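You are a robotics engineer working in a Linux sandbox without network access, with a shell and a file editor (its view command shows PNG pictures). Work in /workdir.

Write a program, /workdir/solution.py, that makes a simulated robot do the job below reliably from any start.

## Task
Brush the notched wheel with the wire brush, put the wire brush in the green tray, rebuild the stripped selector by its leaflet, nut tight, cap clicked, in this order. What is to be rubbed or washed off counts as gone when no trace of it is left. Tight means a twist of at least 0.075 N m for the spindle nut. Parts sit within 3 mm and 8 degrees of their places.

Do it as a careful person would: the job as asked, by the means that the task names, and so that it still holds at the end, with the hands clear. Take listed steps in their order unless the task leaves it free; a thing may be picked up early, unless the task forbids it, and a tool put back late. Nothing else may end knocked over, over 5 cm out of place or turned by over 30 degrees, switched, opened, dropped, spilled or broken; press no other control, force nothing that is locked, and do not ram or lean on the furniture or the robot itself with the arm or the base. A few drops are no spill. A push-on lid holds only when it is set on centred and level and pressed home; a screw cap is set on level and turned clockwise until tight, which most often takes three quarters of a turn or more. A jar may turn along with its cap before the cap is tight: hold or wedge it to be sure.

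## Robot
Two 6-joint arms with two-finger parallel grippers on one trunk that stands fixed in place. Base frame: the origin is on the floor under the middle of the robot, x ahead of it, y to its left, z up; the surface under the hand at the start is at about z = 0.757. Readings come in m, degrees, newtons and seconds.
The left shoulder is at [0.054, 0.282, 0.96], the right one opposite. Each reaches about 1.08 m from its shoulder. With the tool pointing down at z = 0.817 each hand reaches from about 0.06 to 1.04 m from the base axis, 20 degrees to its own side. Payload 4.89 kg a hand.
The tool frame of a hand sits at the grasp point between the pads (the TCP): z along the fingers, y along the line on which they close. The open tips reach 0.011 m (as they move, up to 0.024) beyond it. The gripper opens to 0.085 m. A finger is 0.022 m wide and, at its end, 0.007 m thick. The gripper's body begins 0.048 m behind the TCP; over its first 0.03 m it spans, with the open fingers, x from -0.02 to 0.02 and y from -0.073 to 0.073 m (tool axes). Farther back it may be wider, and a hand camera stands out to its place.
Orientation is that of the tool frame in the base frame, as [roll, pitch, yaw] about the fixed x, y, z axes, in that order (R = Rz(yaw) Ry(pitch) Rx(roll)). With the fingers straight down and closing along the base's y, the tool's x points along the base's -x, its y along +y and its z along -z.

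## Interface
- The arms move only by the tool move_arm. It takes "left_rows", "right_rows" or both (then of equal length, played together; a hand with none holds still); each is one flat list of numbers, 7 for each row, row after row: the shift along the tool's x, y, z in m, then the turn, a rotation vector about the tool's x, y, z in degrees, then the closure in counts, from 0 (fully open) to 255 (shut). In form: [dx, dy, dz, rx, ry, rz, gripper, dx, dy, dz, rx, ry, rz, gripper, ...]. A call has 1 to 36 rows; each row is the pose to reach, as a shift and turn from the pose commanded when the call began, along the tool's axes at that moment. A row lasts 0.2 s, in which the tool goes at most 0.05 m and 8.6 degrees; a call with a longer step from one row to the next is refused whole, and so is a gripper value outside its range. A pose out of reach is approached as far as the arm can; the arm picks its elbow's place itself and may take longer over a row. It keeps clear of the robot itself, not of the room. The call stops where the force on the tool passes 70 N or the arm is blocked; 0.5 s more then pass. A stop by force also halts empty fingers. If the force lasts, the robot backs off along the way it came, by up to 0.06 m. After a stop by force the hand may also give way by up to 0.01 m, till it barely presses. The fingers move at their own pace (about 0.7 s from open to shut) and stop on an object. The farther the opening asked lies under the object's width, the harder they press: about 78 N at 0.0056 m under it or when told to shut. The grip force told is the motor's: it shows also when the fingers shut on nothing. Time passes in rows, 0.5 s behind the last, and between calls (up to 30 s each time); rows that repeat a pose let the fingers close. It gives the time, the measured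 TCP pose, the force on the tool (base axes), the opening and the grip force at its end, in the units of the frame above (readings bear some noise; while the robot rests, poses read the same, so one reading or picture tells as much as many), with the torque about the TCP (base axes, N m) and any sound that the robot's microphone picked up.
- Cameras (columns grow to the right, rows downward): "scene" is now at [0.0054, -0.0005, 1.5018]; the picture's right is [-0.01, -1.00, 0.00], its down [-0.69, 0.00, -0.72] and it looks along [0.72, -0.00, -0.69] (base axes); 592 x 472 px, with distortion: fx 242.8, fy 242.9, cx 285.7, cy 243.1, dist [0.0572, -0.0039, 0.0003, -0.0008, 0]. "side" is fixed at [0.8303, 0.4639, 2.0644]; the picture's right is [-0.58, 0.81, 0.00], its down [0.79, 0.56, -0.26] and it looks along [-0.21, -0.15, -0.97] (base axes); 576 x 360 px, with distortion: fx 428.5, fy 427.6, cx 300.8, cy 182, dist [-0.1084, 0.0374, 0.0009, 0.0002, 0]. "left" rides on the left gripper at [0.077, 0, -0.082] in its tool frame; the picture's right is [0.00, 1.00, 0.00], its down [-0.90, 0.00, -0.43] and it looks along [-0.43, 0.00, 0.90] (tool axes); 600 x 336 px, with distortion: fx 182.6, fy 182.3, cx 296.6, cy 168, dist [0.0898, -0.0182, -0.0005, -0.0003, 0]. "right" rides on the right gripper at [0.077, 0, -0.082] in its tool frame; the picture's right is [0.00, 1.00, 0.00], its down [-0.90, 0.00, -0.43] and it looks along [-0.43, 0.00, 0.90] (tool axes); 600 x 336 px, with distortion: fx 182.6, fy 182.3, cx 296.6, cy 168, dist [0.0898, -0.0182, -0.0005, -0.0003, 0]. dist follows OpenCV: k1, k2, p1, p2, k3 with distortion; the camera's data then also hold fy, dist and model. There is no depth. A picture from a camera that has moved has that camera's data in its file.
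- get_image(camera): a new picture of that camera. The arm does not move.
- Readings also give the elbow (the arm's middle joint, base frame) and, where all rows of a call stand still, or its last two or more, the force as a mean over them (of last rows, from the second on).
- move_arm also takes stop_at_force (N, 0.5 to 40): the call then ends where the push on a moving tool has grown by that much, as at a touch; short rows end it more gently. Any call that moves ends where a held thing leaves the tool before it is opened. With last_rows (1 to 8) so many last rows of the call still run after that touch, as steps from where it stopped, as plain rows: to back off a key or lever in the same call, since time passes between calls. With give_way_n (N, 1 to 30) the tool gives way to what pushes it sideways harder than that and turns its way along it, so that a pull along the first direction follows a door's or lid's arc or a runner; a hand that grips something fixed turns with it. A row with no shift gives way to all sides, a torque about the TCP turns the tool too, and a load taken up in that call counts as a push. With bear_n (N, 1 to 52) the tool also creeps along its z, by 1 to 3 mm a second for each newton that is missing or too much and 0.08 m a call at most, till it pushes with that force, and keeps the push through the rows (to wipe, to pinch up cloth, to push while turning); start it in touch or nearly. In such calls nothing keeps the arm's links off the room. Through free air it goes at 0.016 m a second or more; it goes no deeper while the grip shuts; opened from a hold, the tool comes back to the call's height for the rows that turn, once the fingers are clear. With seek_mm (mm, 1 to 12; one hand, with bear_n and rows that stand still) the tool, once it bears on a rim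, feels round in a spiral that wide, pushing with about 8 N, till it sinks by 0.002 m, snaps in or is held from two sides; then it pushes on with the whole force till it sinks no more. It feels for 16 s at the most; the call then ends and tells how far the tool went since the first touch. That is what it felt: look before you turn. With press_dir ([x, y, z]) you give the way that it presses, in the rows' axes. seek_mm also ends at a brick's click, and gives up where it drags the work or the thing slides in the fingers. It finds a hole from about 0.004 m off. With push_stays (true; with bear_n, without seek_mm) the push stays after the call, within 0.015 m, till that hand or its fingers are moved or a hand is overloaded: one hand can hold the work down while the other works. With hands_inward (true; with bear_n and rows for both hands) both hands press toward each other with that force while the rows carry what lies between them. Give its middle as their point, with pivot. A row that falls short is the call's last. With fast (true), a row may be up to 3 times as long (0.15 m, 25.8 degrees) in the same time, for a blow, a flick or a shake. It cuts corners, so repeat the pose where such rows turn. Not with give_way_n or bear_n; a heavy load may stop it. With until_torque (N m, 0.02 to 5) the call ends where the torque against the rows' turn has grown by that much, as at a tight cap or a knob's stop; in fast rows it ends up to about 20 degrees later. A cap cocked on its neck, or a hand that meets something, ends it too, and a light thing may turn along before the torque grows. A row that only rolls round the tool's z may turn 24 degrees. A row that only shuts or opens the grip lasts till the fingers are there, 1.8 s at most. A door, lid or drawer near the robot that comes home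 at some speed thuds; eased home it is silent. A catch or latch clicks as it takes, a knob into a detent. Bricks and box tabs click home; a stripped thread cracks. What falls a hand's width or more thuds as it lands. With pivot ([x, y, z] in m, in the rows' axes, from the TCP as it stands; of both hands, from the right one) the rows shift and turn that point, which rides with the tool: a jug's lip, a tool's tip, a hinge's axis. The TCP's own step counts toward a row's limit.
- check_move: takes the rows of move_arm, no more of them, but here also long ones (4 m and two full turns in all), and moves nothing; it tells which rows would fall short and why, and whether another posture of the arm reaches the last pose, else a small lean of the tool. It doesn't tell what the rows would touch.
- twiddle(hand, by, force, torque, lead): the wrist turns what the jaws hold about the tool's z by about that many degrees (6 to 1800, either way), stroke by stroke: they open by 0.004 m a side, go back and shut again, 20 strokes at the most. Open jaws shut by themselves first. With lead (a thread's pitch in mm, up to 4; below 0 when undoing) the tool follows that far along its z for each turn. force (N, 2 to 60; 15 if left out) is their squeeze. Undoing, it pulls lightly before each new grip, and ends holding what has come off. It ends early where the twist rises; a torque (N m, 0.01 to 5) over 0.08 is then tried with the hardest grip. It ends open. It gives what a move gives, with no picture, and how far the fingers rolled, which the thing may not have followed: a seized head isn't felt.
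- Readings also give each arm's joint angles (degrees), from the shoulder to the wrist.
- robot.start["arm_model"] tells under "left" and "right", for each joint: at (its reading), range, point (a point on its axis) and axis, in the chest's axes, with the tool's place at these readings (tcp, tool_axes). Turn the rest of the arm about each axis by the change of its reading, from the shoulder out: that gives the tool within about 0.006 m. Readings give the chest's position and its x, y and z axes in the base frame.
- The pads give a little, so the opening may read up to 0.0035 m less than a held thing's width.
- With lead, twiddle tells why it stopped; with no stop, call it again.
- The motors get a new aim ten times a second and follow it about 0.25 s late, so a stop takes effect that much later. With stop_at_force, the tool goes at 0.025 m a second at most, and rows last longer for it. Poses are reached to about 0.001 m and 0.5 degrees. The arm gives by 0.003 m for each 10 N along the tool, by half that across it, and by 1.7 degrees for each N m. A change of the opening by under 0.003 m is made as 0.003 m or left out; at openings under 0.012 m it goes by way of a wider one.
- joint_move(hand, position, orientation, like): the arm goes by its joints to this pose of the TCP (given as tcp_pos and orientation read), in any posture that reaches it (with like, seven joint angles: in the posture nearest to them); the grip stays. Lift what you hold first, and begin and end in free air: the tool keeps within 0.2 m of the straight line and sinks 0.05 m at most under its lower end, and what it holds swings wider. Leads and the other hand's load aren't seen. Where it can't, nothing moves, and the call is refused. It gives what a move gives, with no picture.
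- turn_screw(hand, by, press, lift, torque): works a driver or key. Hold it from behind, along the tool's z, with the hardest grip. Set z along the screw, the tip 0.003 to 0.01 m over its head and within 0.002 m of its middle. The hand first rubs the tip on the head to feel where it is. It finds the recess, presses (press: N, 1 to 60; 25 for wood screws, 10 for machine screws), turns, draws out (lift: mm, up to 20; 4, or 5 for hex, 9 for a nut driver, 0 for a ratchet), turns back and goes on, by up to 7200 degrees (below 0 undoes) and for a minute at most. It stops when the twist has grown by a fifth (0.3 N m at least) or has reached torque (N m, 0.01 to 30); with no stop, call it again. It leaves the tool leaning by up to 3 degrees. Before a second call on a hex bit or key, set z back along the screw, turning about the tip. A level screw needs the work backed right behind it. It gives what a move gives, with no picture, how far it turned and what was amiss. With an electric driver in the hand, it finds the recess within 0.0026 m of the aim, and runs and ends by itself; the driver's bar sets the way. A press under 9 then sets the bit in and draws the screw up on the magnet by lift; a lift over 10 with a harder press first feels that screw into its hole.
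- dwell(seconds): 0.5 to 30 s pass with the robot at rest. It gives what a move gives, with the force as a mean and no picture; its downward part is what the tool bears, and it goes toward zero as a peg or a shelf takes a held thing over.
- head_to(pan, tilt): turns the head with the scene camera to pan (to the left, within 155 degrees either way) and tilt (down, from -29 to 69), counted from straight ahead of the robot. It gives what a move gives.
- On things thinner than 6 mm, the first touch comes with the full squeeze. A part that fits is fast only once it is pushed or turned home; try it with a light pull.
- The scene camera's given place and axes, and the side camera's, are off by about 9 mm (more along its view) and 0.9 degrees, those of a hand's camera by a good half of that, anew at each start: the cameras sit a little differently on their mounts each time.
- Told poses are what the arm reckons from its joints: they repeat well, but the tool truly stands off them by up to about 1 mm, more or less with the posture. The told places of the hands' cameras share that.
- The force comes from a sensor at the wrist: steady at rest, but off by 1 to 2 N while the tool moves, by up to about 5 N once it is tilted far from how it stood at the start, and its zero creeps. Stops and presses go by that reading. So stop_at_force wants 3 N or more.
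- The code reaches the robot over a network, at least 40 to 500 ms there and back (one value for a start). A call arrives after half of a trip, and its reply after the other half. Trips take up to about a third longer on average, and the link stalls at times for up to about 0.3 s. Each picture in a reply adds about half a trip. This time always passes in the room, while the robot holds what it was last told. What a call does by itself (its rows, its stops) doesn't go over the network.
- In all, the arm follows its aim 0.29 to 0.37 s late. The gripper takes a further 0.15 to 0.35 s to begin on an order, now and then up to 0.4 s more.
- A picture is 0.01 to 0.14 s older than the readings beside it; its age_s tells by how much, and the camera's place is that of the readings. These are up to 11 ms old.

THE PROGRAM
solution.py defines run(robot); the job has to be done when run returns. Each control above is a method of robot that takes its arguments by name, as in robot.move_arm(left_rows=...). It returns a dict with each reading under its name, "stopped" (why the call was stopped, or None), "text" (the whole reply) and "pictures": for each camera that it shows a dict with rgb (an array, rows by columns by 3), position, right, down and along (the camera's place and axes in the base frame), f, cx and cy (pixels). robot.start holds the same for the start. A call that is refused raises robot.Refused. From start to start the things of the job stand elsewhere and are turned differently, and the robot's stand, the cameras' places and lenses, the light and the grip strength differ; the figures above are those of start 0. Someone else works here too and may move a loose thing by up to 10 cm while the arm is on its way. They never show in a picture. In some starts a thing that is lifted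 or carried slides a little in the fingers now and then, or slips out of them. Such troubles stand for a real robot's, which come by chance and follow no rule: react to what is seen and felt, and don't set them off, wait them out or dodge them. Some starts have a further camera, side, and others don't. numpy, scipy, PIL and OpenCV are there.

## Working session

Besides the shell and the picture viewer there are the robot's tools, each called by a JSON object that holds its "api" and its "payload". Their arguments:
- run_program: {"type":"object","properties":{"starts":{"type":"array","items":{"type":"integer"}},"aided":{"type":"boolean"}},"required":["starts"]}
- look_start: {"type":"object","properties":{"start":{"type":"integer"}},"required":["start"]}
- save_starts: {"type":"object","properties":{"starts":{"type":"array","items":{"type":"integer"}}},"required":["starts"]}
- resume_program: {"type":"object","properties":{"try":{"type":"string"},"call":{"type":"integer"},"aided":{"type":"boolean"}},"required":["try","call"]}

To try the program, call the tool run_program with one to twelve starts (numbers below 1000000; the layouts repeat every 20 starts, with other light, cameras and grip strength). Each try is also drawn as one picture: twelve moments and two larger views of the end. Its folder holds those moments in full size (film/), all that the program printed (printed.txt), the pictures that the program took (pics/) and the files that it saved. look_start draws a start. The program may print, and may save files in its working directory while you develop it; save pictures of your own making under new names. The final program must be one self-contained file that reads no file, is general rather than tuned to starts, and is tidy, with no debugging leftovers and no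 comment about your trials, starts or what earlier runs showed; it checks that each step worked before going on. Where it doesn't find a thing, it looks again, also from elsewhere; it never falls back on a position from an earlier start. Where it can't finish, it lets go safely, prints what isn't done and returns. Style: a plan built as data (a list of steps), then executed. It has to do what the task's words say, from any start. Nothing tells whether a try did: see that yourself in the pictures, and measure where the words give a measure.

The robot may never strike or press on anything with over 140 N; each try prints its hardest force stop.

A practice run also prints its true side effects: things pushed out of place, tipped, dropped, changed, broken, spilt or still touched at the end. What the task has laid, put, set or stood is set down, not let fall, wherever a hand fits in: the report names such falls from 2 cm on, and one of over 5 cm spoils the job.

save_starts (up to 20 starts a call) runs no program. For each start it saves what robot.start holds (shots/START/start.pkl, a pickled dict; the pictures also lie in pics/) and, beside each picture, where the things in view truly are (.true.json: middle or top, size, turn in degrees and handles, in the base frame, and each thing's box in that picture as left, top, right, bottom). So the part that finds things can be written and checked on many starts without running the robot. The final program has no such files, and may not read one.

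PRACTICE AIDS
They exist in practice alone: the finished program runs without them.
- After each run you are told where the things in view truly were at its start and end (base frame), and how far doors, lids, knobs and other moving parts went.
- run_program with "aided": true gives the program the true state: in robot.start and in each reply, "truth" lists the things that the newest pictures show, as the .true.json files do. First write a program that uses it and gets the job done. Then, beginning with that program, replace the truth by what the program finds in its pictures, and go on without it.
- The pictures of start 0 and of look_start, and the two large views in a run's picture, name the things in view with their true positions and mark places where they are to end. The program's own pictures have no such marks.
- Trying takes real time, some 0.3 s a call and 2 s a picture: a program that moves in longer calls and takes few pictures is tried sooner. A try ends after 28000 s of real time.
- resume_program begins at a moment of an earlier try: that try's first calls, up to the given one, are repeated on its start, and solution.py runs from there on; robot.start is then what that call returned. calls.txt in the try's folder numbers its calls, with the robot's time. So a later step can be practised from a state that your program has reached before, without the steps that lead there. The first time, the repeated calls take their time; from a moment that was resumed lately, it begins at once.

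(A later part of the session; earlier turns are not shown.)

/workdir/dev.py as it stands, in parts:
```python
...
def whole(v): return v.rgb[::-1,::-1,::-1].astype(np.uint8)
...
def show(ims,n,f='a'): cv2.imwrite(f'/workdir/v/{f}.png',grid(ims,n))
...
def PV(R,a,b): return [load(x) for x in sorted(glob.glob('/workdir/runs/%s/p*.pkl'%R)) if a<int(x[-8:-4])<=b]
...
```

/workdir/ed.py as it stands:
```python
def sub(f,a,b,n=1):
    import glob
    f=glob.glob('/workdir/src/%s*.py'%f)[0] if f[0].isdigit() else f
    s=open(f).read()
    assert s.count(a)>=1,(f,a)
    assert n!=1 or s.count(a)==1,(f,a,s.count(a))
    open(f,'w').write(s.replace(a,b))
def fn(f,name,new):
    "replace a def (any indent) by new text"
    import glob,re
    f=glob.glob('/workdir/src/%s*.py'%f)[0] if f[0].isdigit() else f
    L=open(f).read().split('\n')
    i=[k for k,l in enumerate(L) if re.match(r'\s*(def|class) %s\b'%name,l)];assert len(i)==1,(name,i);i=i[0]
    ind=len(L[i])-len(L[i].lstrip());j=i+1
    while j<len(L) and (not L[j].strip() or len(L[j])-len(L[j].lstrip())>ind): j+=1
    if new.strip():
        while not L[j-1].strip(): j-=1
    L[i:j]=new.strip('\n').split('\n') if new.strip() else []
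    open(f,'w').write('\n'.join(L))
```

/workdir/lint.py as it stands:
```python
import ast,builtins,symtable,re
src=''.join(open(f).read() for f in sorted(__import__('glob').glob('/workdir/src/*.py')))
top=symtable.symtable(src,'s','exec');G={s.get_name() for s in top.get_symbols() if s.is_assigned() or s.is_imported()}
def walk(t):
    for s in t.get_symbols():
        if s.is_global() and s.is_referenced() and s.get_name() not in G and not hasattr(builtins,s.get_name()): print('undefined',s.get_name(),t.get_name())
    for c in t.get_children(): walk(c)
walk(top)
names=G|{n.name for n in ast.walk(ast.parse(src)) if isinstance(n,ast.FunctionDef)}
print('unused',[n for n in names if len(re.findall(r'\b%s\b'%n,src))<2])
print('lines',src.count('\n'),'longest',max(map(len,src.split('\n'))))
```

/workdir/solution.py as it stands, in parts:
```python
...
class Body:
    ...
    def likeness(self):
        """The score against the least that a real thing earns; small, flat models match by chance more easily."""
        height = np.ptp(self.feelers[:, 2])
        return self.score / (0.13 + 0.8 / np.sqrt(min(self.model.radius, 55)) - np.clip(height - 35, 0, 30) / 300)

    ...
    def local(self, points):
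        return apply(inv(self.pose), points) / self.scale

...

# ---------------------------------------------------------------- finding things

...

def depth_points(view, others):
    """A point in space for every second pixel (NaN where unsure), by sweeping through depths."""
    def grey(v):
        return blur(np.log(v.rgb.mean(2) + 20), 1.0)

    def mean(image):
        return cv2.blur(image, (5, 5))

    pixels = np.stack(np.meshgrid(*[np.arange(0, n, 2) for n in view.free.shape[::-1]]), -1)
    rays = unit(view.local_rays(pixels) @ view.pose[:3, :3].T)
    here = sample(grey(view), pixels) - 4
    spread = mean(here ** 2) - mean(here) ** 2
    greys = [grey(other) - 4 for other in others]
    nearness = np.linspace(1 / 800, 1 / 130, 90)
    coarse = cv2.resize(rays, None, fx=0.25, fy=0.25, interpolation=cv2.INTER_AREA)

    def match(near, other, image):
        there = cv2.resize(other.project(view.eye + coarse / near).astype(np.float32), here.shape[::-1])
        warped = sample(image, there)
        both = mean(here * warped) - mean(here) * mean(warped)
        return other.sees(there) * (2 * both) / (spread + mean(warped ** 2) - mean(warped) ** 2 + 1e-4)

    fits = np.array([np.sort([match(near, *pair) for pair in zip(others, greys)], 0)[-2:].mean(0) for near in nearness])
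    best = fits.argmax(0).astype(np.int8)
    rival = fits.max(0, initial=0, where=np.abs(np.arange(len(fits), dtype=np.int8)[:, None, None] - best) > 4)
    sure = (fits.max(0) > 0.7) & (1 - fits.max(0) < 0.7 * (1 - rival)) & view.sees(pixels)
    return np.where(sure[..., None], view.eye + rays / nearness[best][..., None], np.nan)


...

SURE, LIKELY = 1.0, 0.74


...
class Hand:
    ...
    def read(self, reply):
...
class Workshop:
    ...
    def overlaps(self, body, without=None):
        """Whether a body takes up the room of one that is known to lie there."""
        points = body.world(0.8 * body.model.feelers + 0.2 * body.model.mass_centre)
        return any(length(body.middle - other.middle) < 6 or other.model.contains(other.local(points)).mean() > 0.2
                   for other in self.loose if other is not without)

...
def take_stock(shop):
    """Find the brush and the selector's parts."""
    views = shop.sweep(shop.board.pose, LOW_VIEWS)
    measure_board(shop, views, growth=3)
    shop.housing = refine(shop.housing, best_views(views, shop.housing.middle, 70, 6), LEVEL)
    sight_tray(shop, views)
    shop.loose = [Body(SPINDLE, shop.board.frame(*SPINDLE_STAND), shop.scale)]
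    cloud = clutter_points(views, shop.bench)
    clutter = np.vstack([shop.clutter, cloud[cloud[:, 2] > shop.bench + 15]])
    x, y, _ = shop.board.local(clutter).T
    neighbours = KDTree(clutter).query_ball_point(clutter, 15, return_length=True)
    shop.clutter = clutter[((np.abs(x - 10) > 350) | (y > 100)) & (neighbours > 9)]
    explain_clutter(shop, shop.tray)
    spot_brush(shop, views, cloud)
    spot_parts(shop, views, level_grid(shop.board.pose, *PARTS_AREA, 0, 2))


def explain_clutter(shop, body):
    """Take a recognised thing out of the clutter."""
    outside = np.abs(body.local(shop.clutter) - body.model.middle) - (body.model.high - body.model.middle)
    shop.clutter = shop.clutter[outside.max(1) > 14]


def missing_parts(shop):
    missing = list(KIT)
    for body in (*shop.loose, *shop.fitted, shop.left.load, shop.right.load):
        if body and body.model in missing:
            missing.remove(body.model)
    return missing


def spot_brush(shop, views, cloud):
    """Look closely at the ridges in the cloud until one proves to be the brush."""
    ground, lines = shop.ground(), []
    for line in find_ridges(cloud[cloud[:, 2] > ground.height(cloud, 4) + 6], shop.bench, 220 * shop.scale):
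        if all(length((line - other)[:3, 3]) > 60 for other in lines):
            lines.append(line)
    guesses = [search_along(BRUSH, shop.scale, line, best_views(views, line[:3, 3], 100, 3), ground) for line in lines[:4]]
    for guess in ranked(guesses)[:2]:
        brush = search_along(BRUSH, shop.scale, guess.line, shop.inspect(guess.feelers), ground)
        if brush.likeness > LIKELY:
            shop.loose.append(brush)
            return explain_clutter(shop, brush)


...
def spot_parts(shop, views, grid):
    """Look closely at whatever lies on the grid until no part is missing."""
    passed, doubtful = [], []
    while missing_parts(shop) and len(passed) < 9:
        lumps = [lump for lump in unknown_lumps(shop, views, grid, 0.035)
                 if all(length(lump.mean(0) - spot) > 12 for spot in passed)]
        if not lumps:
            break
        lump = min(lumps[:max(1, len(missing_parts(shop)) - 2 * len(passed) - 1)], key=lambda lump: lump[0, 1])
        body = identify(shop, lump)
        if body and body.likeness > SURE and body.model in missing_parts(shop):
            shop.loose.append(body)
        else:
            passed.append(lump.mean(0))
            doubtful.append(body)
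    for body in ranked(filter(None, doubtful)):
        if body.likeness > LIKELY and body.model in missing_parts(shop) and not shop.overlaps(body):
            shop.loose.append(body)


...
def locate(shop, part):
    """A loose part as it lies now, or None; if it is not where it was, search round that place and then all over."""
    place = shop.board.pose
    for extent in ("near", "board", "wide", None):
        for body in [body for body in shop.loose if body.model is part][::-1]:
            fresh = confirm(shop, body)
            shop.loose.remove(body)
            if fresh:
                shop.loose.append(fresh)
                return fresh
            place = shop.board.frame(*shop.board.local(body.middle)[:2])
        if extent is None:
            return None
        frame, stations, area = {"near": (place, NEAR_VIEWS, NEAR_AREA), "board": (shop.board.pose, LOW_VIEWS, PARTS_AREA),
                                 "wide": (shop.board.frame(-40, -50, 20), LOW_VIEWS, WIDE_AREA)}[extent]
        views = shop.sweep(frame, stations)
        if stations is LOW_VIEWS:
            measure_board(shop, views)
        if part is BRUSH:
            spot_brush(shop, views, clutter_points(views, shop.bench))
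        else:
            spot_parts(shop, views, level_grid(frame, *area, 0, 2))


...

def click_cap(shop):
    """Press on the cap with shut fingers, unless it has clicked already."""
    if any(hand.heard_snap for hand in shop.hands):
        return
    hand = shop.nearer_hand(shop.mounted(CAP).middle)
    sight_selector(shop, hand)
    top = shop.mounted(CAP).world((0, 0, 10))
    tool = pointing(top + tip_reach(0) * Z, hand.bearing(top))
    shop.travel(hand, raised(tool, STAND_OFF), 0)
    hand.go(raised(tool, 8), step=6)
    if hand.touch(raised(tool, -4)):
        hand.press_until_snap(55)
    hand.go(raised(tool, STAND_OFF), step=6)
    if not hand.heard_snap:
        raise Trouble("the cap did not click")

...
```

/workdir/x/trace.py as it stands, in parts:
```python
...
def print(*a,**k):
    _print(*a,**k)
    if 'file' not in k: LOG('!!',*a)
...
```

```bash
cd /workdir && cat > t.py <<'E'
from ed import *
fn('55','explain_clutter','''
def explain_clutter(shop, body):
    """Take a recognised thing out of the clutter."""
    outside = np.abs(body.local(shop.clutter) - body.model.middle) - (body.model.high - body.model.middle)
    shop.clutter = shop.clutter[outside.max(1) > 14]


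def note_found(shop, body):
    shop.loose.append(body)
    explain_clutter(shop, body)
''')
sub('55','''            shop.loose.append(brush)
            return explain_clutter(shop, brush)''','''            return note_found(shop, brush)''')
sub('55','''body.model in missing_parts(shop):
            shop.loose.append(body)''','''body.model in missing_parts(shop):
            note_found(shop, body)''')
sub('55','''not shop.overlaps(body):
            shop.loose.append(body)''','''not shop.overlaps(body):
            note_found(shop, body)''')
sub('55','''                shop.loose.append(fresh)''','''                note_found(shop, fresh)''')
sub('34','SURE, LIKELY = 1.0, 0.74\n','''# ---------------------------------------------------------------- searching for parts

# Levels of a body's likeness.
SURE, LIKELY = 1.0, 0.74
''')
sub('32','def depth_points(','''# ---------------------------------------------------------------- mapping the clutter

def depth_points(''')
sub('30',' finding things',' finding the board')
sub('80','\n\n\n\ndef click_cap','\n\n\ndef click_cap')
E
python3 t.py
cat > build.sh <<'E'
#!/bin/sh
python3 - "$@" <<'P'
import glob,sys
open('solution.py','w').write('\n\n\n'.join(open(f).read().strip('\n') for f in sorted(glob.glob('src/*.py'))+sys.argv[1:])+'\n')
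P
python3 -m py_compile solution.py
E
./build.sh; python3 lint.py; awk 'length>130{print FILENAME": "FNR": "length}' solution.py; ./build.sh x/dbg.py x/trace.py; cat cfg.json
du -sh runs; df -h . | tail -1
```

```text
unused []
lines 2356 longest 138
solution.py: 985: 131
solution.py: 1034: 136
solution.py: 1231: 131
solution.py: 1537: 134
solution.py: 1667: 138
solution.py: 1724: 132
solution.py: 1775: 132
{"cap":260,"from":"027_*"}
8.4G	runs
/dev/vda        252G  9.9G   72G  13% /
```

{"api": "run_program", "payload": {"starts": [34,35,36,37,38,39], "aided": true}}

```text
start 34: the program ran to its end; ended at 1541 s after 614 calls; force stops 0; side effects: wire brush is still touched; picture: runs/032_start34/film.png
truly, at the start (base frame, m): wire brush middle [0.847, -0.148, 0.768], turned 66.0 degrees; notched wheel middle [0.651, -0.064, 0.776], turned -164.0 degrees; green tray top [0.616, -0.442, 0.758], turned -96.0 degrees; shift arm middle [0.628, 0.093, 0.772], turned -104.0 degrees; selector spindle middle [0.71, -0.127, 0.794], turned -94.0 degrees; lever spring middle [0.728, 0.386, 0.761], turned 129.0 degrees; detent lever middle [0.667, 0.395, 0.76], turned -48.0 degrees; brass shoe middle [0.661, 0.241, 0.768], turned 18.0 degrees; cable adjuster middle [0.607, -0.115, 0.768], turned -4.0 degrees; cable adjuster middle [0.602, -0.176, 0.768], turned -4.0 degrees; spindle nut middle [0.718, 0.258, 0.767], turned 17.0 degrees; black pivot cap middle [0.67, 0.296, 0.768], turned 37.0 degrees; green tray middle [0.616, -0.442, 0.761], turned -96.0 degrees; selector housing middle [0.717, 0.071, 0.805], turned -94.0 degrees; gear selector leaflet middle [0.727, 0.679, 0.894], turned -83.0 degrees; roller lever middle [0.963, 0.311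, 0.808], turned to 0.0 degrees (shut 0.0, open 18.0)
truly, at the end (base frame, m): wire brush middle [0.566, -0.215, 0.853], turned -3.0 degrees; notched wheel middle [0.488, 0.005, 0.763], turned -10.0 degrees; green tray top [0.616, -0.442, 0.758], turned -96.0 degrees; shift arm middle [0.628, 0.093, 0.772], turned -104.0 degrees; selector spindle middle [0.71, -0.127, 0.794], turned -94.0 degrees; lever spring middle [0.728, 0.386, 0.761], turned 129.0 degrees; detent lever middle [0.667, 0.395, 0.76], turned -48.0 degrees; brass shoe middle [0.661, 0.241, 0.768], turned 18.0 degrees; cable adjuster middle [0.607, -0.115, 0.768], turned -4.0 degrees; cable adjuster middle [0.602, -0.176, 0.768], turned -4.0 degrees; black pivot cap middle [0.67, 0.296, 0.768], turned 37.0 degrees; green tray middle [0.616, -0.442, 0.761], turned -96.0 degrees; selector parts board middle [0.673, 0.065, 0.768], turned -94.0 degrees; selector housing middle [0.717, 0.071, 0.805], turned -94.0 degrees; piston middle [0.53, -0.636, 0.785], turned -64.0 degrees; gear selector leaflet middle [0.727, 0.679, 0.894], turned -83.0 degrees
truly, parts that move: roller lever turns from 0 (shut) to 18 (open) degrees: 0 at the start, 0 to 0 on the way, 0 at the end; selector wheel turns from -36 (shut) to 36 (open) degrees: 0 at the start, 0 to 0 on the way, 0 at the end; lever roller turns from 0 (shut) to 360 (open) degrees: 0.1 at the start, 0.1 to 0.1 on the way, 0.1 at the end
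brush the notched wheel: the notched wheel slipped from the fingers
brush the notched wheel: the wire brush slipped from the fingers
brush the notched wheel: the bristles missed the wheel
brush the notched wheel: some crust is left on the wheel

start 35: the program ran to its end; ended at 1715 s after 896 calls; force stops 0; side effects: none; picture: runs/032_start35/film.png
truly, at the start (base frame, m): wire brush middle [0.87, -0.491, 0.778], turned 14.0 degrees; notched wheel middle [0.677, -0.251, 0.789], turned 66.0 degrees; green tray top [0.555, -0.586, 0.767], turned -92.0 degrees; shift arm middle [0.567, -0.19, 0.782], turned 132.0 degrees; selector spindle middle [0.662, -0.316, 0.805], turned -104.0 degrees; lever spring middle [0.591, 0.04, 0.779], turned 136.0 degrees; detent lever middle [0.671, 0.144, 0.778], turned -1.0 degrees; brass shoe middle [0.783, 0.13, 0.777], turned 122.0 degrees; cable adjuster middle [0.556, -0.285, 0.778], turned -14.0 degrees; cable adjuster middle [0.54, -0.348, 0.778], turned -14.0 degrees; spindle nut middle [0.647, -0.053, 0.777], turned 93.0 degrees; black pivot cap middle [0.64, -0.013, 0.777], turned -104.0 degrees; selector housing middle [0.703, -0.11, 0.817], turned -104.0 degrees; selector parts board middle [0.656, -0.109, 0.777], turned -104.0 degrees; green tray middle [0.555, -0.586, 0.77], turned -92.0 degrees; piston middle [0.399, -0.777, 0.793], turned -74.0 degrees
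truly, at the end (base frame, m): wire brush middle [0.553, -0.584, 0.782], turned -92.0 degrees; notched wheel middle [0.701, -0.11, 0.846], turned -105.0 degrees; green tray top [0.555, -0.586, 0.767], turned -92.0 degrees; shift arm middle [0.681, -0.104, 0.807], turned -104.0 degrees; detent lever middle [0.726, -0.071, 0.847], turned -103.0 degrees; brass shoe middle [0.655, -0.098, 0.811], turned 75.0 degrees; cable adjuster middle [0.717, -0.178, 0.842], turned -15.0 degrees; cable adjuster middle [0.696, -0.173, 0.842], turned -15.0 degrees; spindle nut middle [0.702, -0.11, 0.86], turned 159.0 degrees; black pivot cap middle [0.738, -0.073, 0.862], turned -136.0 degrees; green tray middle [0.555, -0.586, 0.77], turned -92.0 degrees; piston middle [0.399, -0.777, 0.793], turned -74.0 degrees
truly, parts that move: roller lever turns from 0 (shut) to 18 (open) degrees: 0.1 at the start, 0.1 to 0.1 on the way, 0.1 at the end; selector wheel turns from -36 (shut) to 36 (open) degrees: 0 at the start, 0 to 0 on the way, 0 at the end; lever roller turns from 0 (shut) to 360 (open) degrees: 0.2 at the start, 0.2 to 0.2 on the way, 0.2 at the end

start 36: the program ran to its end; ended at 2965 s after 1332 calls; force stops 0; side effects: gs adjuster1 is still touched; picture: runs/032_start36/film.png
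truly, at the start (base frame, m): wire brush middle [0.817, -0.229, 0.777], turned 56.0 degrees; notched wheel middle [0.626, -0.052, 0.784], turned -180.0 degrees; green tray top [0.587, -0.397, 0.766], turned -83.0 degrees; shift arm middle [0.539, -0.051, 0.78], turned -33.0 degrees; selector spindle middle [0.689, -0.109, 0.803], turned -93.0 degrees; lever spring middle [0.733, 0.308, 0.777], turned 141.0 degrees; detent lever middle [0.542, 0.157, 0.768], turned -172.0 degrees; brass shoe middle [0.549, 0.363, 0.771], turned -3.0 degrees; cable adjuster middle [0.582, -0.099, 0.776], turned -3.0 degrees; cable adjuster middle [0.578, -0.162, 0.776], turned -3.0 degrees; spindle nut middle [0.686, 0.229, 0.775], turned 134.0 degrees; black pivot cap middle [0.647, 0.254, 0.776], turned 48.0 degrees; selector housing middle [0.692, 0.096, 0.815], turned -93.0 degrees; selector parts board middle [0.646, 0.089, 0.776], turned -93.0 degrees; green tray middle [0.587, -0.397, 0.769], turned -83.0 degrees; piston middle [0.517, -0.615, 0.79], turned -63.0 degrees
truly, at the end (base frame, m): wire brush middle [0.587, -0.397, 0.781], turned -84.0 degrees; notched wheel middle [0.69, 0.096, 0.844], turned -95.0 degrees; green tray top [0.587, -0.397, 0.766], turned -83.0 degrees; shift arm middle [0.67, 0.098, 0.805], turned -94.0 degrees; selector spindle middle [0.691, 0.096, 0.827], turned -96.0 degrees; detent lever middle [0.707, 0.138, 0.844], turned -92.0 degrees; brass shoe middle [0.644, 0.099, 0.809], turned 85.0 degrees; cable adjuster middle [0.456, 0.002, 0.793], turned -63.0 degrees; selector parts board middle [0.646, 0.089, 0.776], turned -93.0 degrees; selector housing middle [0.692, 0.097, 0.815], turned -93.0 degrees; green tray middle [0.587, -0.397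, 0.769], turned -83.0 degrees; gear selector leaflet middle [0.733, 0.7, 0.903], turned -108.0 degrees
truly, parts that move: roller lever turns from 0 (shut) to 18 (open) degrees: 0.1 at the start, 0.1 to 0.1 on the way, 0.1 at the end; selector wheel turns from -36 (shut) to 36 (open) degrees: 0 at the start, 0 to 0 on the way, 0 at the end; lever roller turns from 0 (shut) to 360 (open) degrees: 0.2 at the start, 0.2 to 0.2 on the way, 0.2 at the end
put in the spindle: the fingers missed the spindle
put in the spindle: the fingers missed the spindle
put in the spindle: the fingers missed the spindle
put in the spindle: the fingers missed the spindle
put in the spindle: the fingers missed the spindle
put in the spindle: the fingers missed the spindle
plug in the front cable adjuster: the cable adjuster does not go home
plug in the front cable adjuster: the cable adjuster does not go home
plug in the front cable adjuster: the right hand was held up
plug in the front cable adjuster: the right hand was held up
plug in the front cable adjuster: the housing is not to be found

start 37: the program ran to its end; ended at 1498 s after 872 calls; force stops 0; side effects: none; picture: runs/032_start37/film.png
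truly, at the start (base frame, m): wire brush middle [0.928, -0.044, 0.776], turned 172.0 degrees; notched wheel middle [0.734, 0.125, 0.787], turned 91.0 degrees; green tray top [0.705, -0.275, 0.766], turned -62.0 degrees; shift arm middle [0.678, 0.428, 0.78], turned 173.0 degrees; selector spindle middle [0.743, 0.049, 0.802], turned -89.0 degrees; lever spring middle [0.612, 0.45, 0.777], turned 0.0 degrees; detent lever middle [0.802, 0.155, 0.768], turned -176.0 degrees; brass shoe middle [0.787, 0.506, 0.768], turned -92.0 degrees; cable adjuster middle [0.639, 0.052, 0.776], turned 1.0 degrees; cable adjuster middle [0.64, -0.01, 0.776], turned 1.0 degrees; spindle nut middle [0.694, 0.347, 0.775], turned -77.0 degrees; black pivot cap middle [0.749, 0.409, 0.776], turned 78.0 degrees; selector parts board middle [0.687, 0.237, 0.776], turned -89.0 degrees; selector housing middle [0.73, 0.247, 0.813], turned -89.0 degrees; green tray middle [0.705, -0.275, 0.769], turned -62.0 degrees
truly, at the end (base frame, m): 
truly, parts that move: roller lever turns from 0 (shut) to 18 (open) degrees: 0 at the start, 0 to 0 on the way, 0 at the end; selector wheel turns from -36 (shut) to 36 (open) degrees: 0 at the start, 0 to 0 on the way, 0 at the end; lever roller turns from 0 (shut) to 360 (open) degrees: 0 at the start, 0 to 0 on the way, 0 at the end

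start 38: the program ran to its end; ended at 1909 s after 902 calls; force stops 0; side effects: none; picture: runs/032_start38/film.png
truly, at the start (base frame, m): wire brush middle [0.913, -0.091, 0.771], turned 82.0 degrees; notched wheel middle [0.751, 0.062, 0.782], turned 96.0 degrees; green tray top [0.758, -0.324, 0.761], turned -79.0 degrees; shift arm middle [0.721, -0.131, 0.773], turned 165.0 degrees; selector spindle middle [0.766, -0.013, 0.797], turned -84.0 degrees; lever spring middle [0.56, 0.377, 0.763], turned -115.0 degrees; detent lever middle [0.72, 0.492, 0.762], turned -164.0 degrees; brass shoe middle [0.587, 0.414, 0.77], turned -100.0 degrees; cable adjuster middle [0.661, -0.02, 0.771], turned 6.0 degrees; cable adjuster middle [0.668, -0.082, 0.771], turned 6.0 degrees; spindle nut middle [0.655, 0.296, 0.77], turned -22.0 degrees; black pivot cap middle [0.663, 0.334, 0.77], turned 36.0 degrees; green tray middle [0.758, -0.324, 0.764], turned -79.0 degrees; selector parts board middle [0.693, 0.171, 0.77], turned -84.0 degrees; selector housing middle [0.735, 0.186, 0.809], turned -84.0 degrees; piston middle [0.682, -0.545, 0.789], turned -54.0 degrees
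truly, at the end (base frame, m): wire brush middle [0.758, -0.324, 0.775], turned -80.0 degrees; notched wheel middle [0.734, 0.183, 0.837], turned -85.0 degrees; green tray top [0.758, -0.324, 0.761], turned -79.0 degrees; shift arm middle [0.713, 0.182, 0.799], turned -84.0 degrees; selector spindle middle [0.734, 0.184, 0.821], turned -85.0 degrees; lever spring middle [0.754, 0.228, 0.831], turned 112.0 degrees; detent lever middle [0.743, 0.227, 0.837], turned -83.0 degrees; brass shoe middle [0.688, 0.179, 0.803], turned -86.0 degrees; cable adjuster middle [0.77, 0.128, 0.832], turned 5.0 degrees; cable adjuster middle [0.749, 0.125, 0.832], turned 5.0 degrees; spindle nut middle [0.734, 0.184, 0.85], turned -152.0 degrees; black pivot cap middle [0.754, 0.229, 0.851], turned 35.0 degrees; piston middle [0.682, -0.545, 0.789], turned -54.0 degrees; stator plate middle [0.677, -0.631, 0.768], turned -74.0 degrees
truly, parts that move: roller lever turns from 0 (shut) to 18 (open) degrees: 0 at the start, 0 to 0 on the way, 0 at the end; selector wheel turns from -36 (shut) to 36 (open) degrees: 0 at the start, 0 to 0 on the way, 0 at the end; degreaser spray trigger turns from 0 (shut) to 20 (open) degrees: -0 at the start, -0 to -0 on the way, -0 at the end; lever roller turns from 0 (shut) to 360 (open) degrees: 0 at the start, 0 to 0 on the way, 0 at the end

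start 39: the program ran to its end; ended at 2253 s after 1036 calls; force stops 0; side effects: none; picture: runs/032_start39/film.png
truly, at the start (base frame, m): wire brush middle [0.927, 0.032, 0.765], turned 87.0 degrees; notched wheel middle [0.756, 0.165, 0.775], turned -88.0 degrees; green tray top [0.722, -0.23, 0.754], turned -94.0 degrees; shift arm middle [0.542, 0.374, 0.762], turned -150.0 degrees; selector spindle middle [0.74, 0.086, 0.79], turned -85.0 degrees; lever spring middle [0.591, 0.479, 0.765], turned -13.0 degrees; detent lever middle [0.537, 0.511, 0.755], turned -72.0 degrees; brass shoe middle [0.596, 0.514, 0.764], turned -86.0 degrees; cable adjuster middle [0.636, 0.081, 0.764], turned 5.0 degrees; cable adjuster middle [0.641, 0.02, 0.764], turned 5.0 degrees; spindle nut middle [0.642, 0.411, 0.763], turned 42.0 degrees; black pivot cap middle [0.682, 0.559, 0.764], turned -97.0 degrees; selector housing middle [0.713, 0.284, 0.802], turned -85.0 degrees; selector parts board middle [0.67, 0.271, 0.764], turned -85.0 degrees; selector wheel middle [0.916, 0.515, 0.799], turned to 0.0 degrees (shut -36.0, open 36.0)
truly, at the end (base frame, m): wire brush middle [0.721, -0.23, 0.768], turned 86.0 degrees; notched wheel middle [0.712, 0.284, 0.83], turned -85.0 degrees; green tray top [0.722, -0.23, 0.754], turned -94.0 degrees; shift arm middle [0.691, 0.282, 0.792], turned -85.0 degrees; selector spindle middle [0.712, 0.284, 0.814], turned -86.0 degrees; lever spring middle [0.733, 0.328, 0.824], turned 30.0 degrees; detent lever middle [0.722, 0.327, 0.83], turned -84.0 degrees; brass shoe middle [0.666, 0.28, 0.796], turned -86.0 degrees; cable adjuster middle [0.747, 0.228, 0.825], turned 4.0 degrees; cable adjuster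 middle [0.726, 0.226, 0.825], turned 3.0 degrees; spindle nut middle [0.712, 0.284, 0.842], turned -115.0 degrees; black pivot cap middle [0.733, 0.328, 0.844], turned -114.0 degrees; piston middle [0.647, -0.445, 0.779], turned -55.0 degrees; stator plate middle [0.64, -0.531, 0.761], turned -75.0 degrees; grease tin lid middle [0.598, -0.781, 0.796], turned -85.0 degrees
truly, parts that move: selector wheel turns from -36 (shut) to 36 (open) degrees: 0 at the start, 0 to 0 on the way, 0 at the end; roller lever turns from 0 (shut) to 18 (open) degrees: 0.1 at the start, 0.1 to 0.1 on the way, 0.1 at the end; degreaser spray trigger turns from 0 (shut) to 20 (open) degrees: -0 at the start, -0 to -0 on the way, -0 at the end; lever roller turns from 0 (shut) to 360 (open) degrees: 0.2 at the start, 0.2 to 0.2 on the way, 0.2 at the end
set the notched wheel down: the notched wheel slipped from the fingers
slide in the shift arm: the shift arm slipped from the fingers
```

```bash
cd /workdir; ./sm 032
```

```text
== runs/032_start34
242 !! brush the notched wheel: the notched wheel slipped from the fingers;296 thud;296 !! brush the notched wheel: the wire brush slipped from the fingers;377 dirty [-35.6, -17.8, 0, 17.8, 35.6];396 !! brush the notched wheel: the bristles missed the wheel;453 dirty [-35.6, -17.8, 0, 17.8, 35.6];490 dirty [-35.6, -17.8, 0, 17.8, 35.6];528 dirty [-35.6, -17.8, 0, 17.8, 35.6];566 dirty [-35.6, -17.8, 0, 17.8, 35.6];606 dirty [-35.6, -17.8, 0, 17.8, 35.6];607 !! brush the notched wheel: some crust is left on the wheel;614 CRASH Traceback (most recent call last):; if not carry_out(shop,step): LOG('FAILED');break; if DBG['n']>DBG.get('cap',1e9): raise RuntimeError('call cap');RuntimeError: call cap;
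== runs/032_start35
279 dirty [-35.6, -17.8, 0, 17.8, 35.6];314 dirty [];886 ALL DONE;896 END 458 MB [];
h-104 whee 0,0,74 y-1 | arm -1,-21,35 y0 | spin 0,1,58 y0 | spri -44,27,69 y-102 | leve -44,14,75 y1 t3 | shoe 0,-48,39 y179 | adju 63,32,70 y89 t94 | adju 63,10,70 y89 t93 | nut 0,1,88 y-97 | cap -44,27,90 y-32
== runs/032_start36
318 dirty [-35.6, -17.8, 0, 17.8, 35.6];353 dirty [];462 !! put in the spindle: the fingers missed the spindle;487 !! put in the spindle: the fingers missed the spindle;513 !! put in the spindle: the fingers missed the spindle;539 !! put in the spindle: the fingers missed the spindle;564 !! put in the spindle: the fingers missed the spindle;590 !! put in the spindle: the fingers missed the spindle;924 feel_round [-44.2 25.9 85.7] y90;1125 !! plug in the front cable adjuster: the cable adjuster does not go home;1180 !! plug in the front cable adjuster: the cable adjuster does not go home;1215 GO miss [-0.54 0.6 12.05] [13.9 -0.63 0.66] at [683.5 31.8 872.4] [33.2, 42.7, 0.0, 94.4, 175.0, 113.8, -;1215 !! plug in the front cable adjuster: the right hand was held up;1217 GO miss [0.7 0.1 -7.3] [-0.8 0.01 -0.28] at [684.2 31.9 872.8] [33.1, 42.4, 0.0, 94.2, 173.9, 113.4, -61.;1217 !! plug in the front cable adjuster: the right hand was held up;1278 !! plug in the front cable adjuster: the housing is not to be found;1332 CRASH Traceback (most recent call last):; if not carry_out(shop,step): LOG('FAILED');break; if DBG['n']>DBG.get('cap',1e9): raise RuntimeError('call cap');RuntimeError: call cap;
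h-93 whee 1,0,75 y-2 | arm 0,-21,35 y-1 | spin 1,1,58 y-3 | spri -44,27,69 y-60 | leve -43,15,75 y1 t2 | shoe 1,-48,39 y178 | adju 63,32,70 y89 t94 | nut 1,1,88 y40 | cap -44,27,90 y143
== runs/032_start37
245 dirty [-35.6, -17.8, 0, 17.8, 35.6];280 dirty [];860 ALL DONE;872 END 469 MB [];
h-89 whee 1,1,74 y-1 | arm 1,-22,35 y0 t1 | spin 0,1,57 y-3 | leve -44,15,74 y-2 t4 | shoe 1,-48,38 y0 t1 | adju 62,32,70 y90 t93 | adju 63,10,70 y88 t93 | nut 0,1,88 y-160
== runs/032_start38
277 dirty [-35.6, -17.8, 0, 17.8, 35.6];313 dirty [];706 feel_round [-42.3 25.8 85.4] y89;891 ALL DONE;902 END 471 MB [];
h-84 whee 1,0,74 y-1 | arm 0,-22,35 y0 | spin 0,1,58 y-1 | spri -44,26,68 y-164 | leve -44,15,74 y1 t2 | shoe 0,-48,39 y-2 | adju 62,32,69 y89 t93 | adju 63,10,69 y89 t94 | nut 0,1,88 y-68 | cap -45,26,89 y119
== runs/032_start39
346 dirty [-35.6, -17.8, 0, 17.8, 35.6];381 dirty [];387 !! set the notched wheel down: the notched wheel slipped from the fingers;487 !! slide in the shift arm: the shift arm slipped from the fingers;1025 ALL DONE;1036 END 482 MB [];
h-85 whee 1,0,75 y0 | arm 1,-22,35 y0 t1 | spin 1,0,58 y-1 | spri -43,27,68 y115 | leve -43,15,75 y1 t3 | shoe 1,-48,39 y-1 t1 | adju 63,32,70 y89 t93 | adju 63,10,70 y88 t93 | nut 1,0,87 y-30 | cap -43,27,90 y-29
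```

```bash
cd /workdir && X='rate' ./st 032_start34 2 | cut -c1-150 | tail -130
```

```text
197 STEP 2 brush the notched wheel
207 confirm wheel L2.10 [139.3 -53.6 12.6] y-70 t8
216 confirm brush L1.66 [208.8 148.8 5.7] y161 t0
216 pick right w 18 ah 0.0 open 23 cost 33 tilt 0
221 gap 17.1 of 17.0
233 confirm wheel L1.79 [139.3 -53.6 13.9] y-70 t8
233 pick left w 22 ah 0.0 open 29 cost 35 tilt 8
239 gap 20.6 of 20.8
242 >  row 15 (left hand): the held thing left the tool
242 !! brush the notched wheel: the notched wheel slipped from the fingers
249 touch [312.3 -234.1 -8.6] y30 gap 16.8 F [0.5 0.1 0.3] Tz 0.01
261 search wheel L1.61 [140.6 -192.6 0.9] y169 t0
261 confirm wheel L1.61 [140.7 -192.6 0. ] y168 t0
271 confirm brush L2.01 [295.5 -220.5 5.7] y30 t0
271 pick right w 18 ah 0.0 open 25 cost 16 tilt 0
276 gap 16.8 of 17.0
286 confirm wheel L1.89 [140.4 -192.8 0. ] y168 t0
286 pick left w 22 ah 0.0 open 29 cost 27 tilt 0
292 gap 20.6 of 20.8
296 > move_arm heard: thud | stopped in row 16 (right hand): the held thing left the tool
296 !! brush the notched wheel: the wire brush slipped from the fingers
302 touch [89.8 -235.4 -9. ] y90 gap 20.6 F [-0.1 0.5 -2. ] Tz 0.03
313 confirm wheel L1.80 [85. -221.9 0. ] y90 t0
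323 along brush L0.29 [300. -292.3 -0.6] y-91 t90
323 confirm None
335 along brush L0.93 [215.9 -250.7 5.1] y76 t0
335 along brush L0.17 [270.2 -88.9 11.7] y8 t90
335 along brush L0.86 [202.8 -250.6 -0.9] y85 t90
335 along brush L0.20 [128.3 -173.6 7. ] y-129 t90
343 along brush L0.95 [217.7 -243.6 5.5] y76 t0
351 confirm brush L1.02 [217.8 -243.6 5.7] y76 t0
351 pick right w 18 ah 0.0 open 25 cost 16 tilt 0
356 gap 17.1 of 17.0
366 confirm wheel L1.79 [85.1 -221.8 0. ] y90 t0
366 pick left w 22 ah 0.0 open 29 cost 20 tilt 0
372 gap 20.6 of 20.8
377 true-held [-0.2 1.4 -0.3] tilt 45 dyaw 0 
377 dirty [-35.6, -17.8, 0, 17.8, 35.6]
378 hold [0.05]
382 touch [107.8 -271.7 70. ] y90 gap 16.8 F [1.1 1.9 0.4] Tz 0.02
388 touch [107.4 -272.3 68.8] y90 gap 16.8 F [0.3 1.6 1.7] Tz -0.05
394 touch [106.6 -272.9 68. ] y90 gap 16.8 F [0.6 -0.1 3.2] Tz -0.01
396 !! brush the notched wheel: the bristles missed the wheel
399 touch [89. -234.9 -8.8] y90 gap 20.6 F [-0.2 0.2 -1.8] Tz 0.01
405 touch [311.9 -234.1 -10.7] y30 gap 16.8 F [0.8 -0.1 1.5] Tz -0.06
417 confirm wheel L1.80 [84.3 -221.1 0. ] y90 t0
427 along brush L1.14 [295.2 -221.1 5.1] y-149 t0
427 confirm brush L1.14 [295. -221.3 5.7] y-149 t0
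427 pick right w 18 ah 0.0 open 25 cost 17 tilt 0
432 gap 18.9 of 17.0
442 confirm wheel L1.76 [84.4 -221.2 0. ] y90 t0
442 pick left w 22 ah 0.0 open 29 cost 20 tilt 0
448 gap 20.6 of 20.8
453 true-held [-0.3 1.2 -0.3] tilt 45 dyaw -0 
453 dirty [-35.6, -17.8, 0, 17.8, 35.6]
454 hold [-0.28]
458 touch [109.4 -132.6 71.2] y-90 gap 18.9 F [0.4 1.7 1.4] Tz -0.04
464 touch [108.6 -132.1 70.2] y-90 gap 18.9 F [1.1 1.9 0.9] Tz -0.04
471 touch [107.8 -132.9 70.1] y-90 gap 18.9 F [0.5 1.1 1.5] Tz -0.03
477 touch [108.1 -132.7 70.6] y-90 gap 18.9 F [0.8 1.4 1.6] Tz -0.01
483 touch [108.8 -132.7 70. ] y-90 gap 18.9 F [0.8 1.7 1.3] Tz -0.01
490 true-held [-1.1 0.9 -0.2] tilt 40 dyaw 2 
490 dirty [-35.6, -17.8, 0, 17.8, 35.6]
491 hold [-0.26]
495 touch [109.3 -132.7 70.1] y-90 gap 18.9 F [1. 1.8 1.3] Tz 0.0
501 touch [107.8 -132.5 69.4] y-90 gap 18.9 F [0.7 1.6 0.5] Tz -0.03
508 touch [107.3 -132.4 68.3] y-90 gap 18.9 F [0.4 2.2 1.7] Tz -0.05
515 touch [107.7 -132.5 69.7] y-90 gap 18.9 F [1.2 2. 0.9] Tz -0.01
521 touch [107.3 -133.1 69.2] y-90 gap 18.9 F [0.4 1.5 0.1] Tz -0.06
528 true-held [-0.7 0.2 -1.3] tilt 40 dyaw 1 
528 dirty [-35.6, -17.8, 0, 17.8, 35.6]
529 hold [-0.29]
533 touch [108.5 -131.8 69.7] y-90 gap 18.9 F [0. 1.6 1.9] Tz -0.11
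540 touch [107.6 -132.5 69.7] y-90 gap 18.9 F [1. 1.6 1.2] Tz 0.01
546 touch [108.6 -132.7 70. ] y-90 gap 18.9 F [0.4 1.9 1.7] Tz -0.07
553 touch [109.1 -132.2 70.4] y-90 gap 18.9 F [0.6 1.7 0.8] Tz -0.06
559 touch [108.5 -132.2 70.2] y-90 gap 18.9 F [0.8 1.2 1.5] Tz -0.04
566 true-held [-0.4 0.1 0.1] tilt 39 dyaw -1 
566 dirty [-35.6, -17.8, 0, 17.8, 35.6]
567 hold [-0.13]
571 touch [108.7 -132. 70.4] y-90 gap 18.9 F [0.8 2. 1.4] Tz -0.04
578 touch [107.8 -132.5 69.7] y-90 gap 18.9 F [0.9 1.8 2.2] Tz 0.01
585 touch [107.4 -132.3 69.3] y-90 gap 18.9 F [0.5 1.9 1.2] Tz -0.07
592 touch [107.8 -132.6 69.4] y-90 gap 18.9 F [0.9 1.4 1.4] Tz -0.02
599 touch [107.7 -132.5 69.1] y-90 gap 18.9 F [0.6 1.5 1.4] Tz -0.05
606 true-held [-0.2 0.4 -0.1] tilt 37 dyaw -5 
606 dirty [-35.6, -17.8, 0, 17.8, 35.6]
607 !! brush the notched wheel: some crust is left on the wheel
610 touch [89.9 -234.3 -6.4] y90 gap 20.3 F [-1.1 -0.4 -2. ] Tz 0.0
614 CRASH Traceback (most recent call last):
 File "solution.py", line 2498, in run
 if not carry_out(shop,step): LOG('FAILED');break
 ~~~~~~~~~^^^^^^^^^^^
 File "solution.py", line 2341, in carry_out
 empty_hands(shop)
 ~~~~~~~~~~~^^^^^^
 File "solution.py", line 2333, in empty_hands
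 empty_hand(shop, hand)
 ~~~~~~~~~~^^^^^^^^^^^^
 File "solution.py", line 1923, in empty_hand
 return set_down(shop, hand, min(poses, key=lambda pose: hand.strain(hand.holding(pose))))
 File "solution.py", line 1836, in set_down
 shop.travel(hand, raised(tool, 16))
 ~~~~~~~~~~~^^^^^^^^^^^^^^^^^^^^^^^^
 File "solution.py", line 1442, in travel
 hand.go(end, goal, opening=opening)
 ~~~~~~~^^^^^^^^^^^^^^^^^^^^^^^^^^^^
 File "solution.py", line 2540, in _go2
 try: return _go(h,*g,**k)
 ~~~^^^^^^^^^^
 File "solution.py", line 1293, in go
 stopped = self.move(*way, **options)["stopped"]
 ~~~~~~~~~^^^^^^^^^^^^^^^^^
 File "solution.py", line 1286, in move
 reply = self.play(poses[:count], **options)
 File "solution.py", line 2469, in _play
 r=_pl(h,poses,**k)
 File "solution.py", line 1269, in play
 reply = self.read(self.robot.move_arm(**{self.name + "_rows": rows}, **options))
 ~~~~~~~~~~~~~~~~~~~^^^^^^^^^^^^^^^^^^^^^^^^^^^^^^^^^^^^^^^^^^
 File "solution.py", line 2378, in f
 if DBG['n']>DBG.get('cap',1e9): raise RuntimeError('call cap')
 ^^^^^^^^^^^^^^^^^^^^^^^^^^^^^^
RuntimeError: call cap
```

```bash
cd /workdir && cat > t.py <<'E'
from dev import *
V=PV('032_start34',343,351)[:2]+PV('032_start34',417,427)[:2]
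for v in V:
    print([ (t['centre'],t['yaw'],t['tilt'],t.get('size')) for t in v.truth if t['name']=='wire brush' and 'centre' in t])
show([whole(v) for v in V],2)
E
python3 t.py
```

```text
[([0.455, -0.126, 0.768], -19.0, 176, [0.233, 0.019, 0.028])]
[([0.455, -0.126, 0.768], -19.0, 176, [0.233, 0.019, 0.028])]
[([0.473, -0.204, 0.768], -64.0, 178, [0.233, 0.019, 0.028])]
[([0.473, -0.204, 0.768], -64.0, 178, [0.233, 0.019, 0.028])]
```

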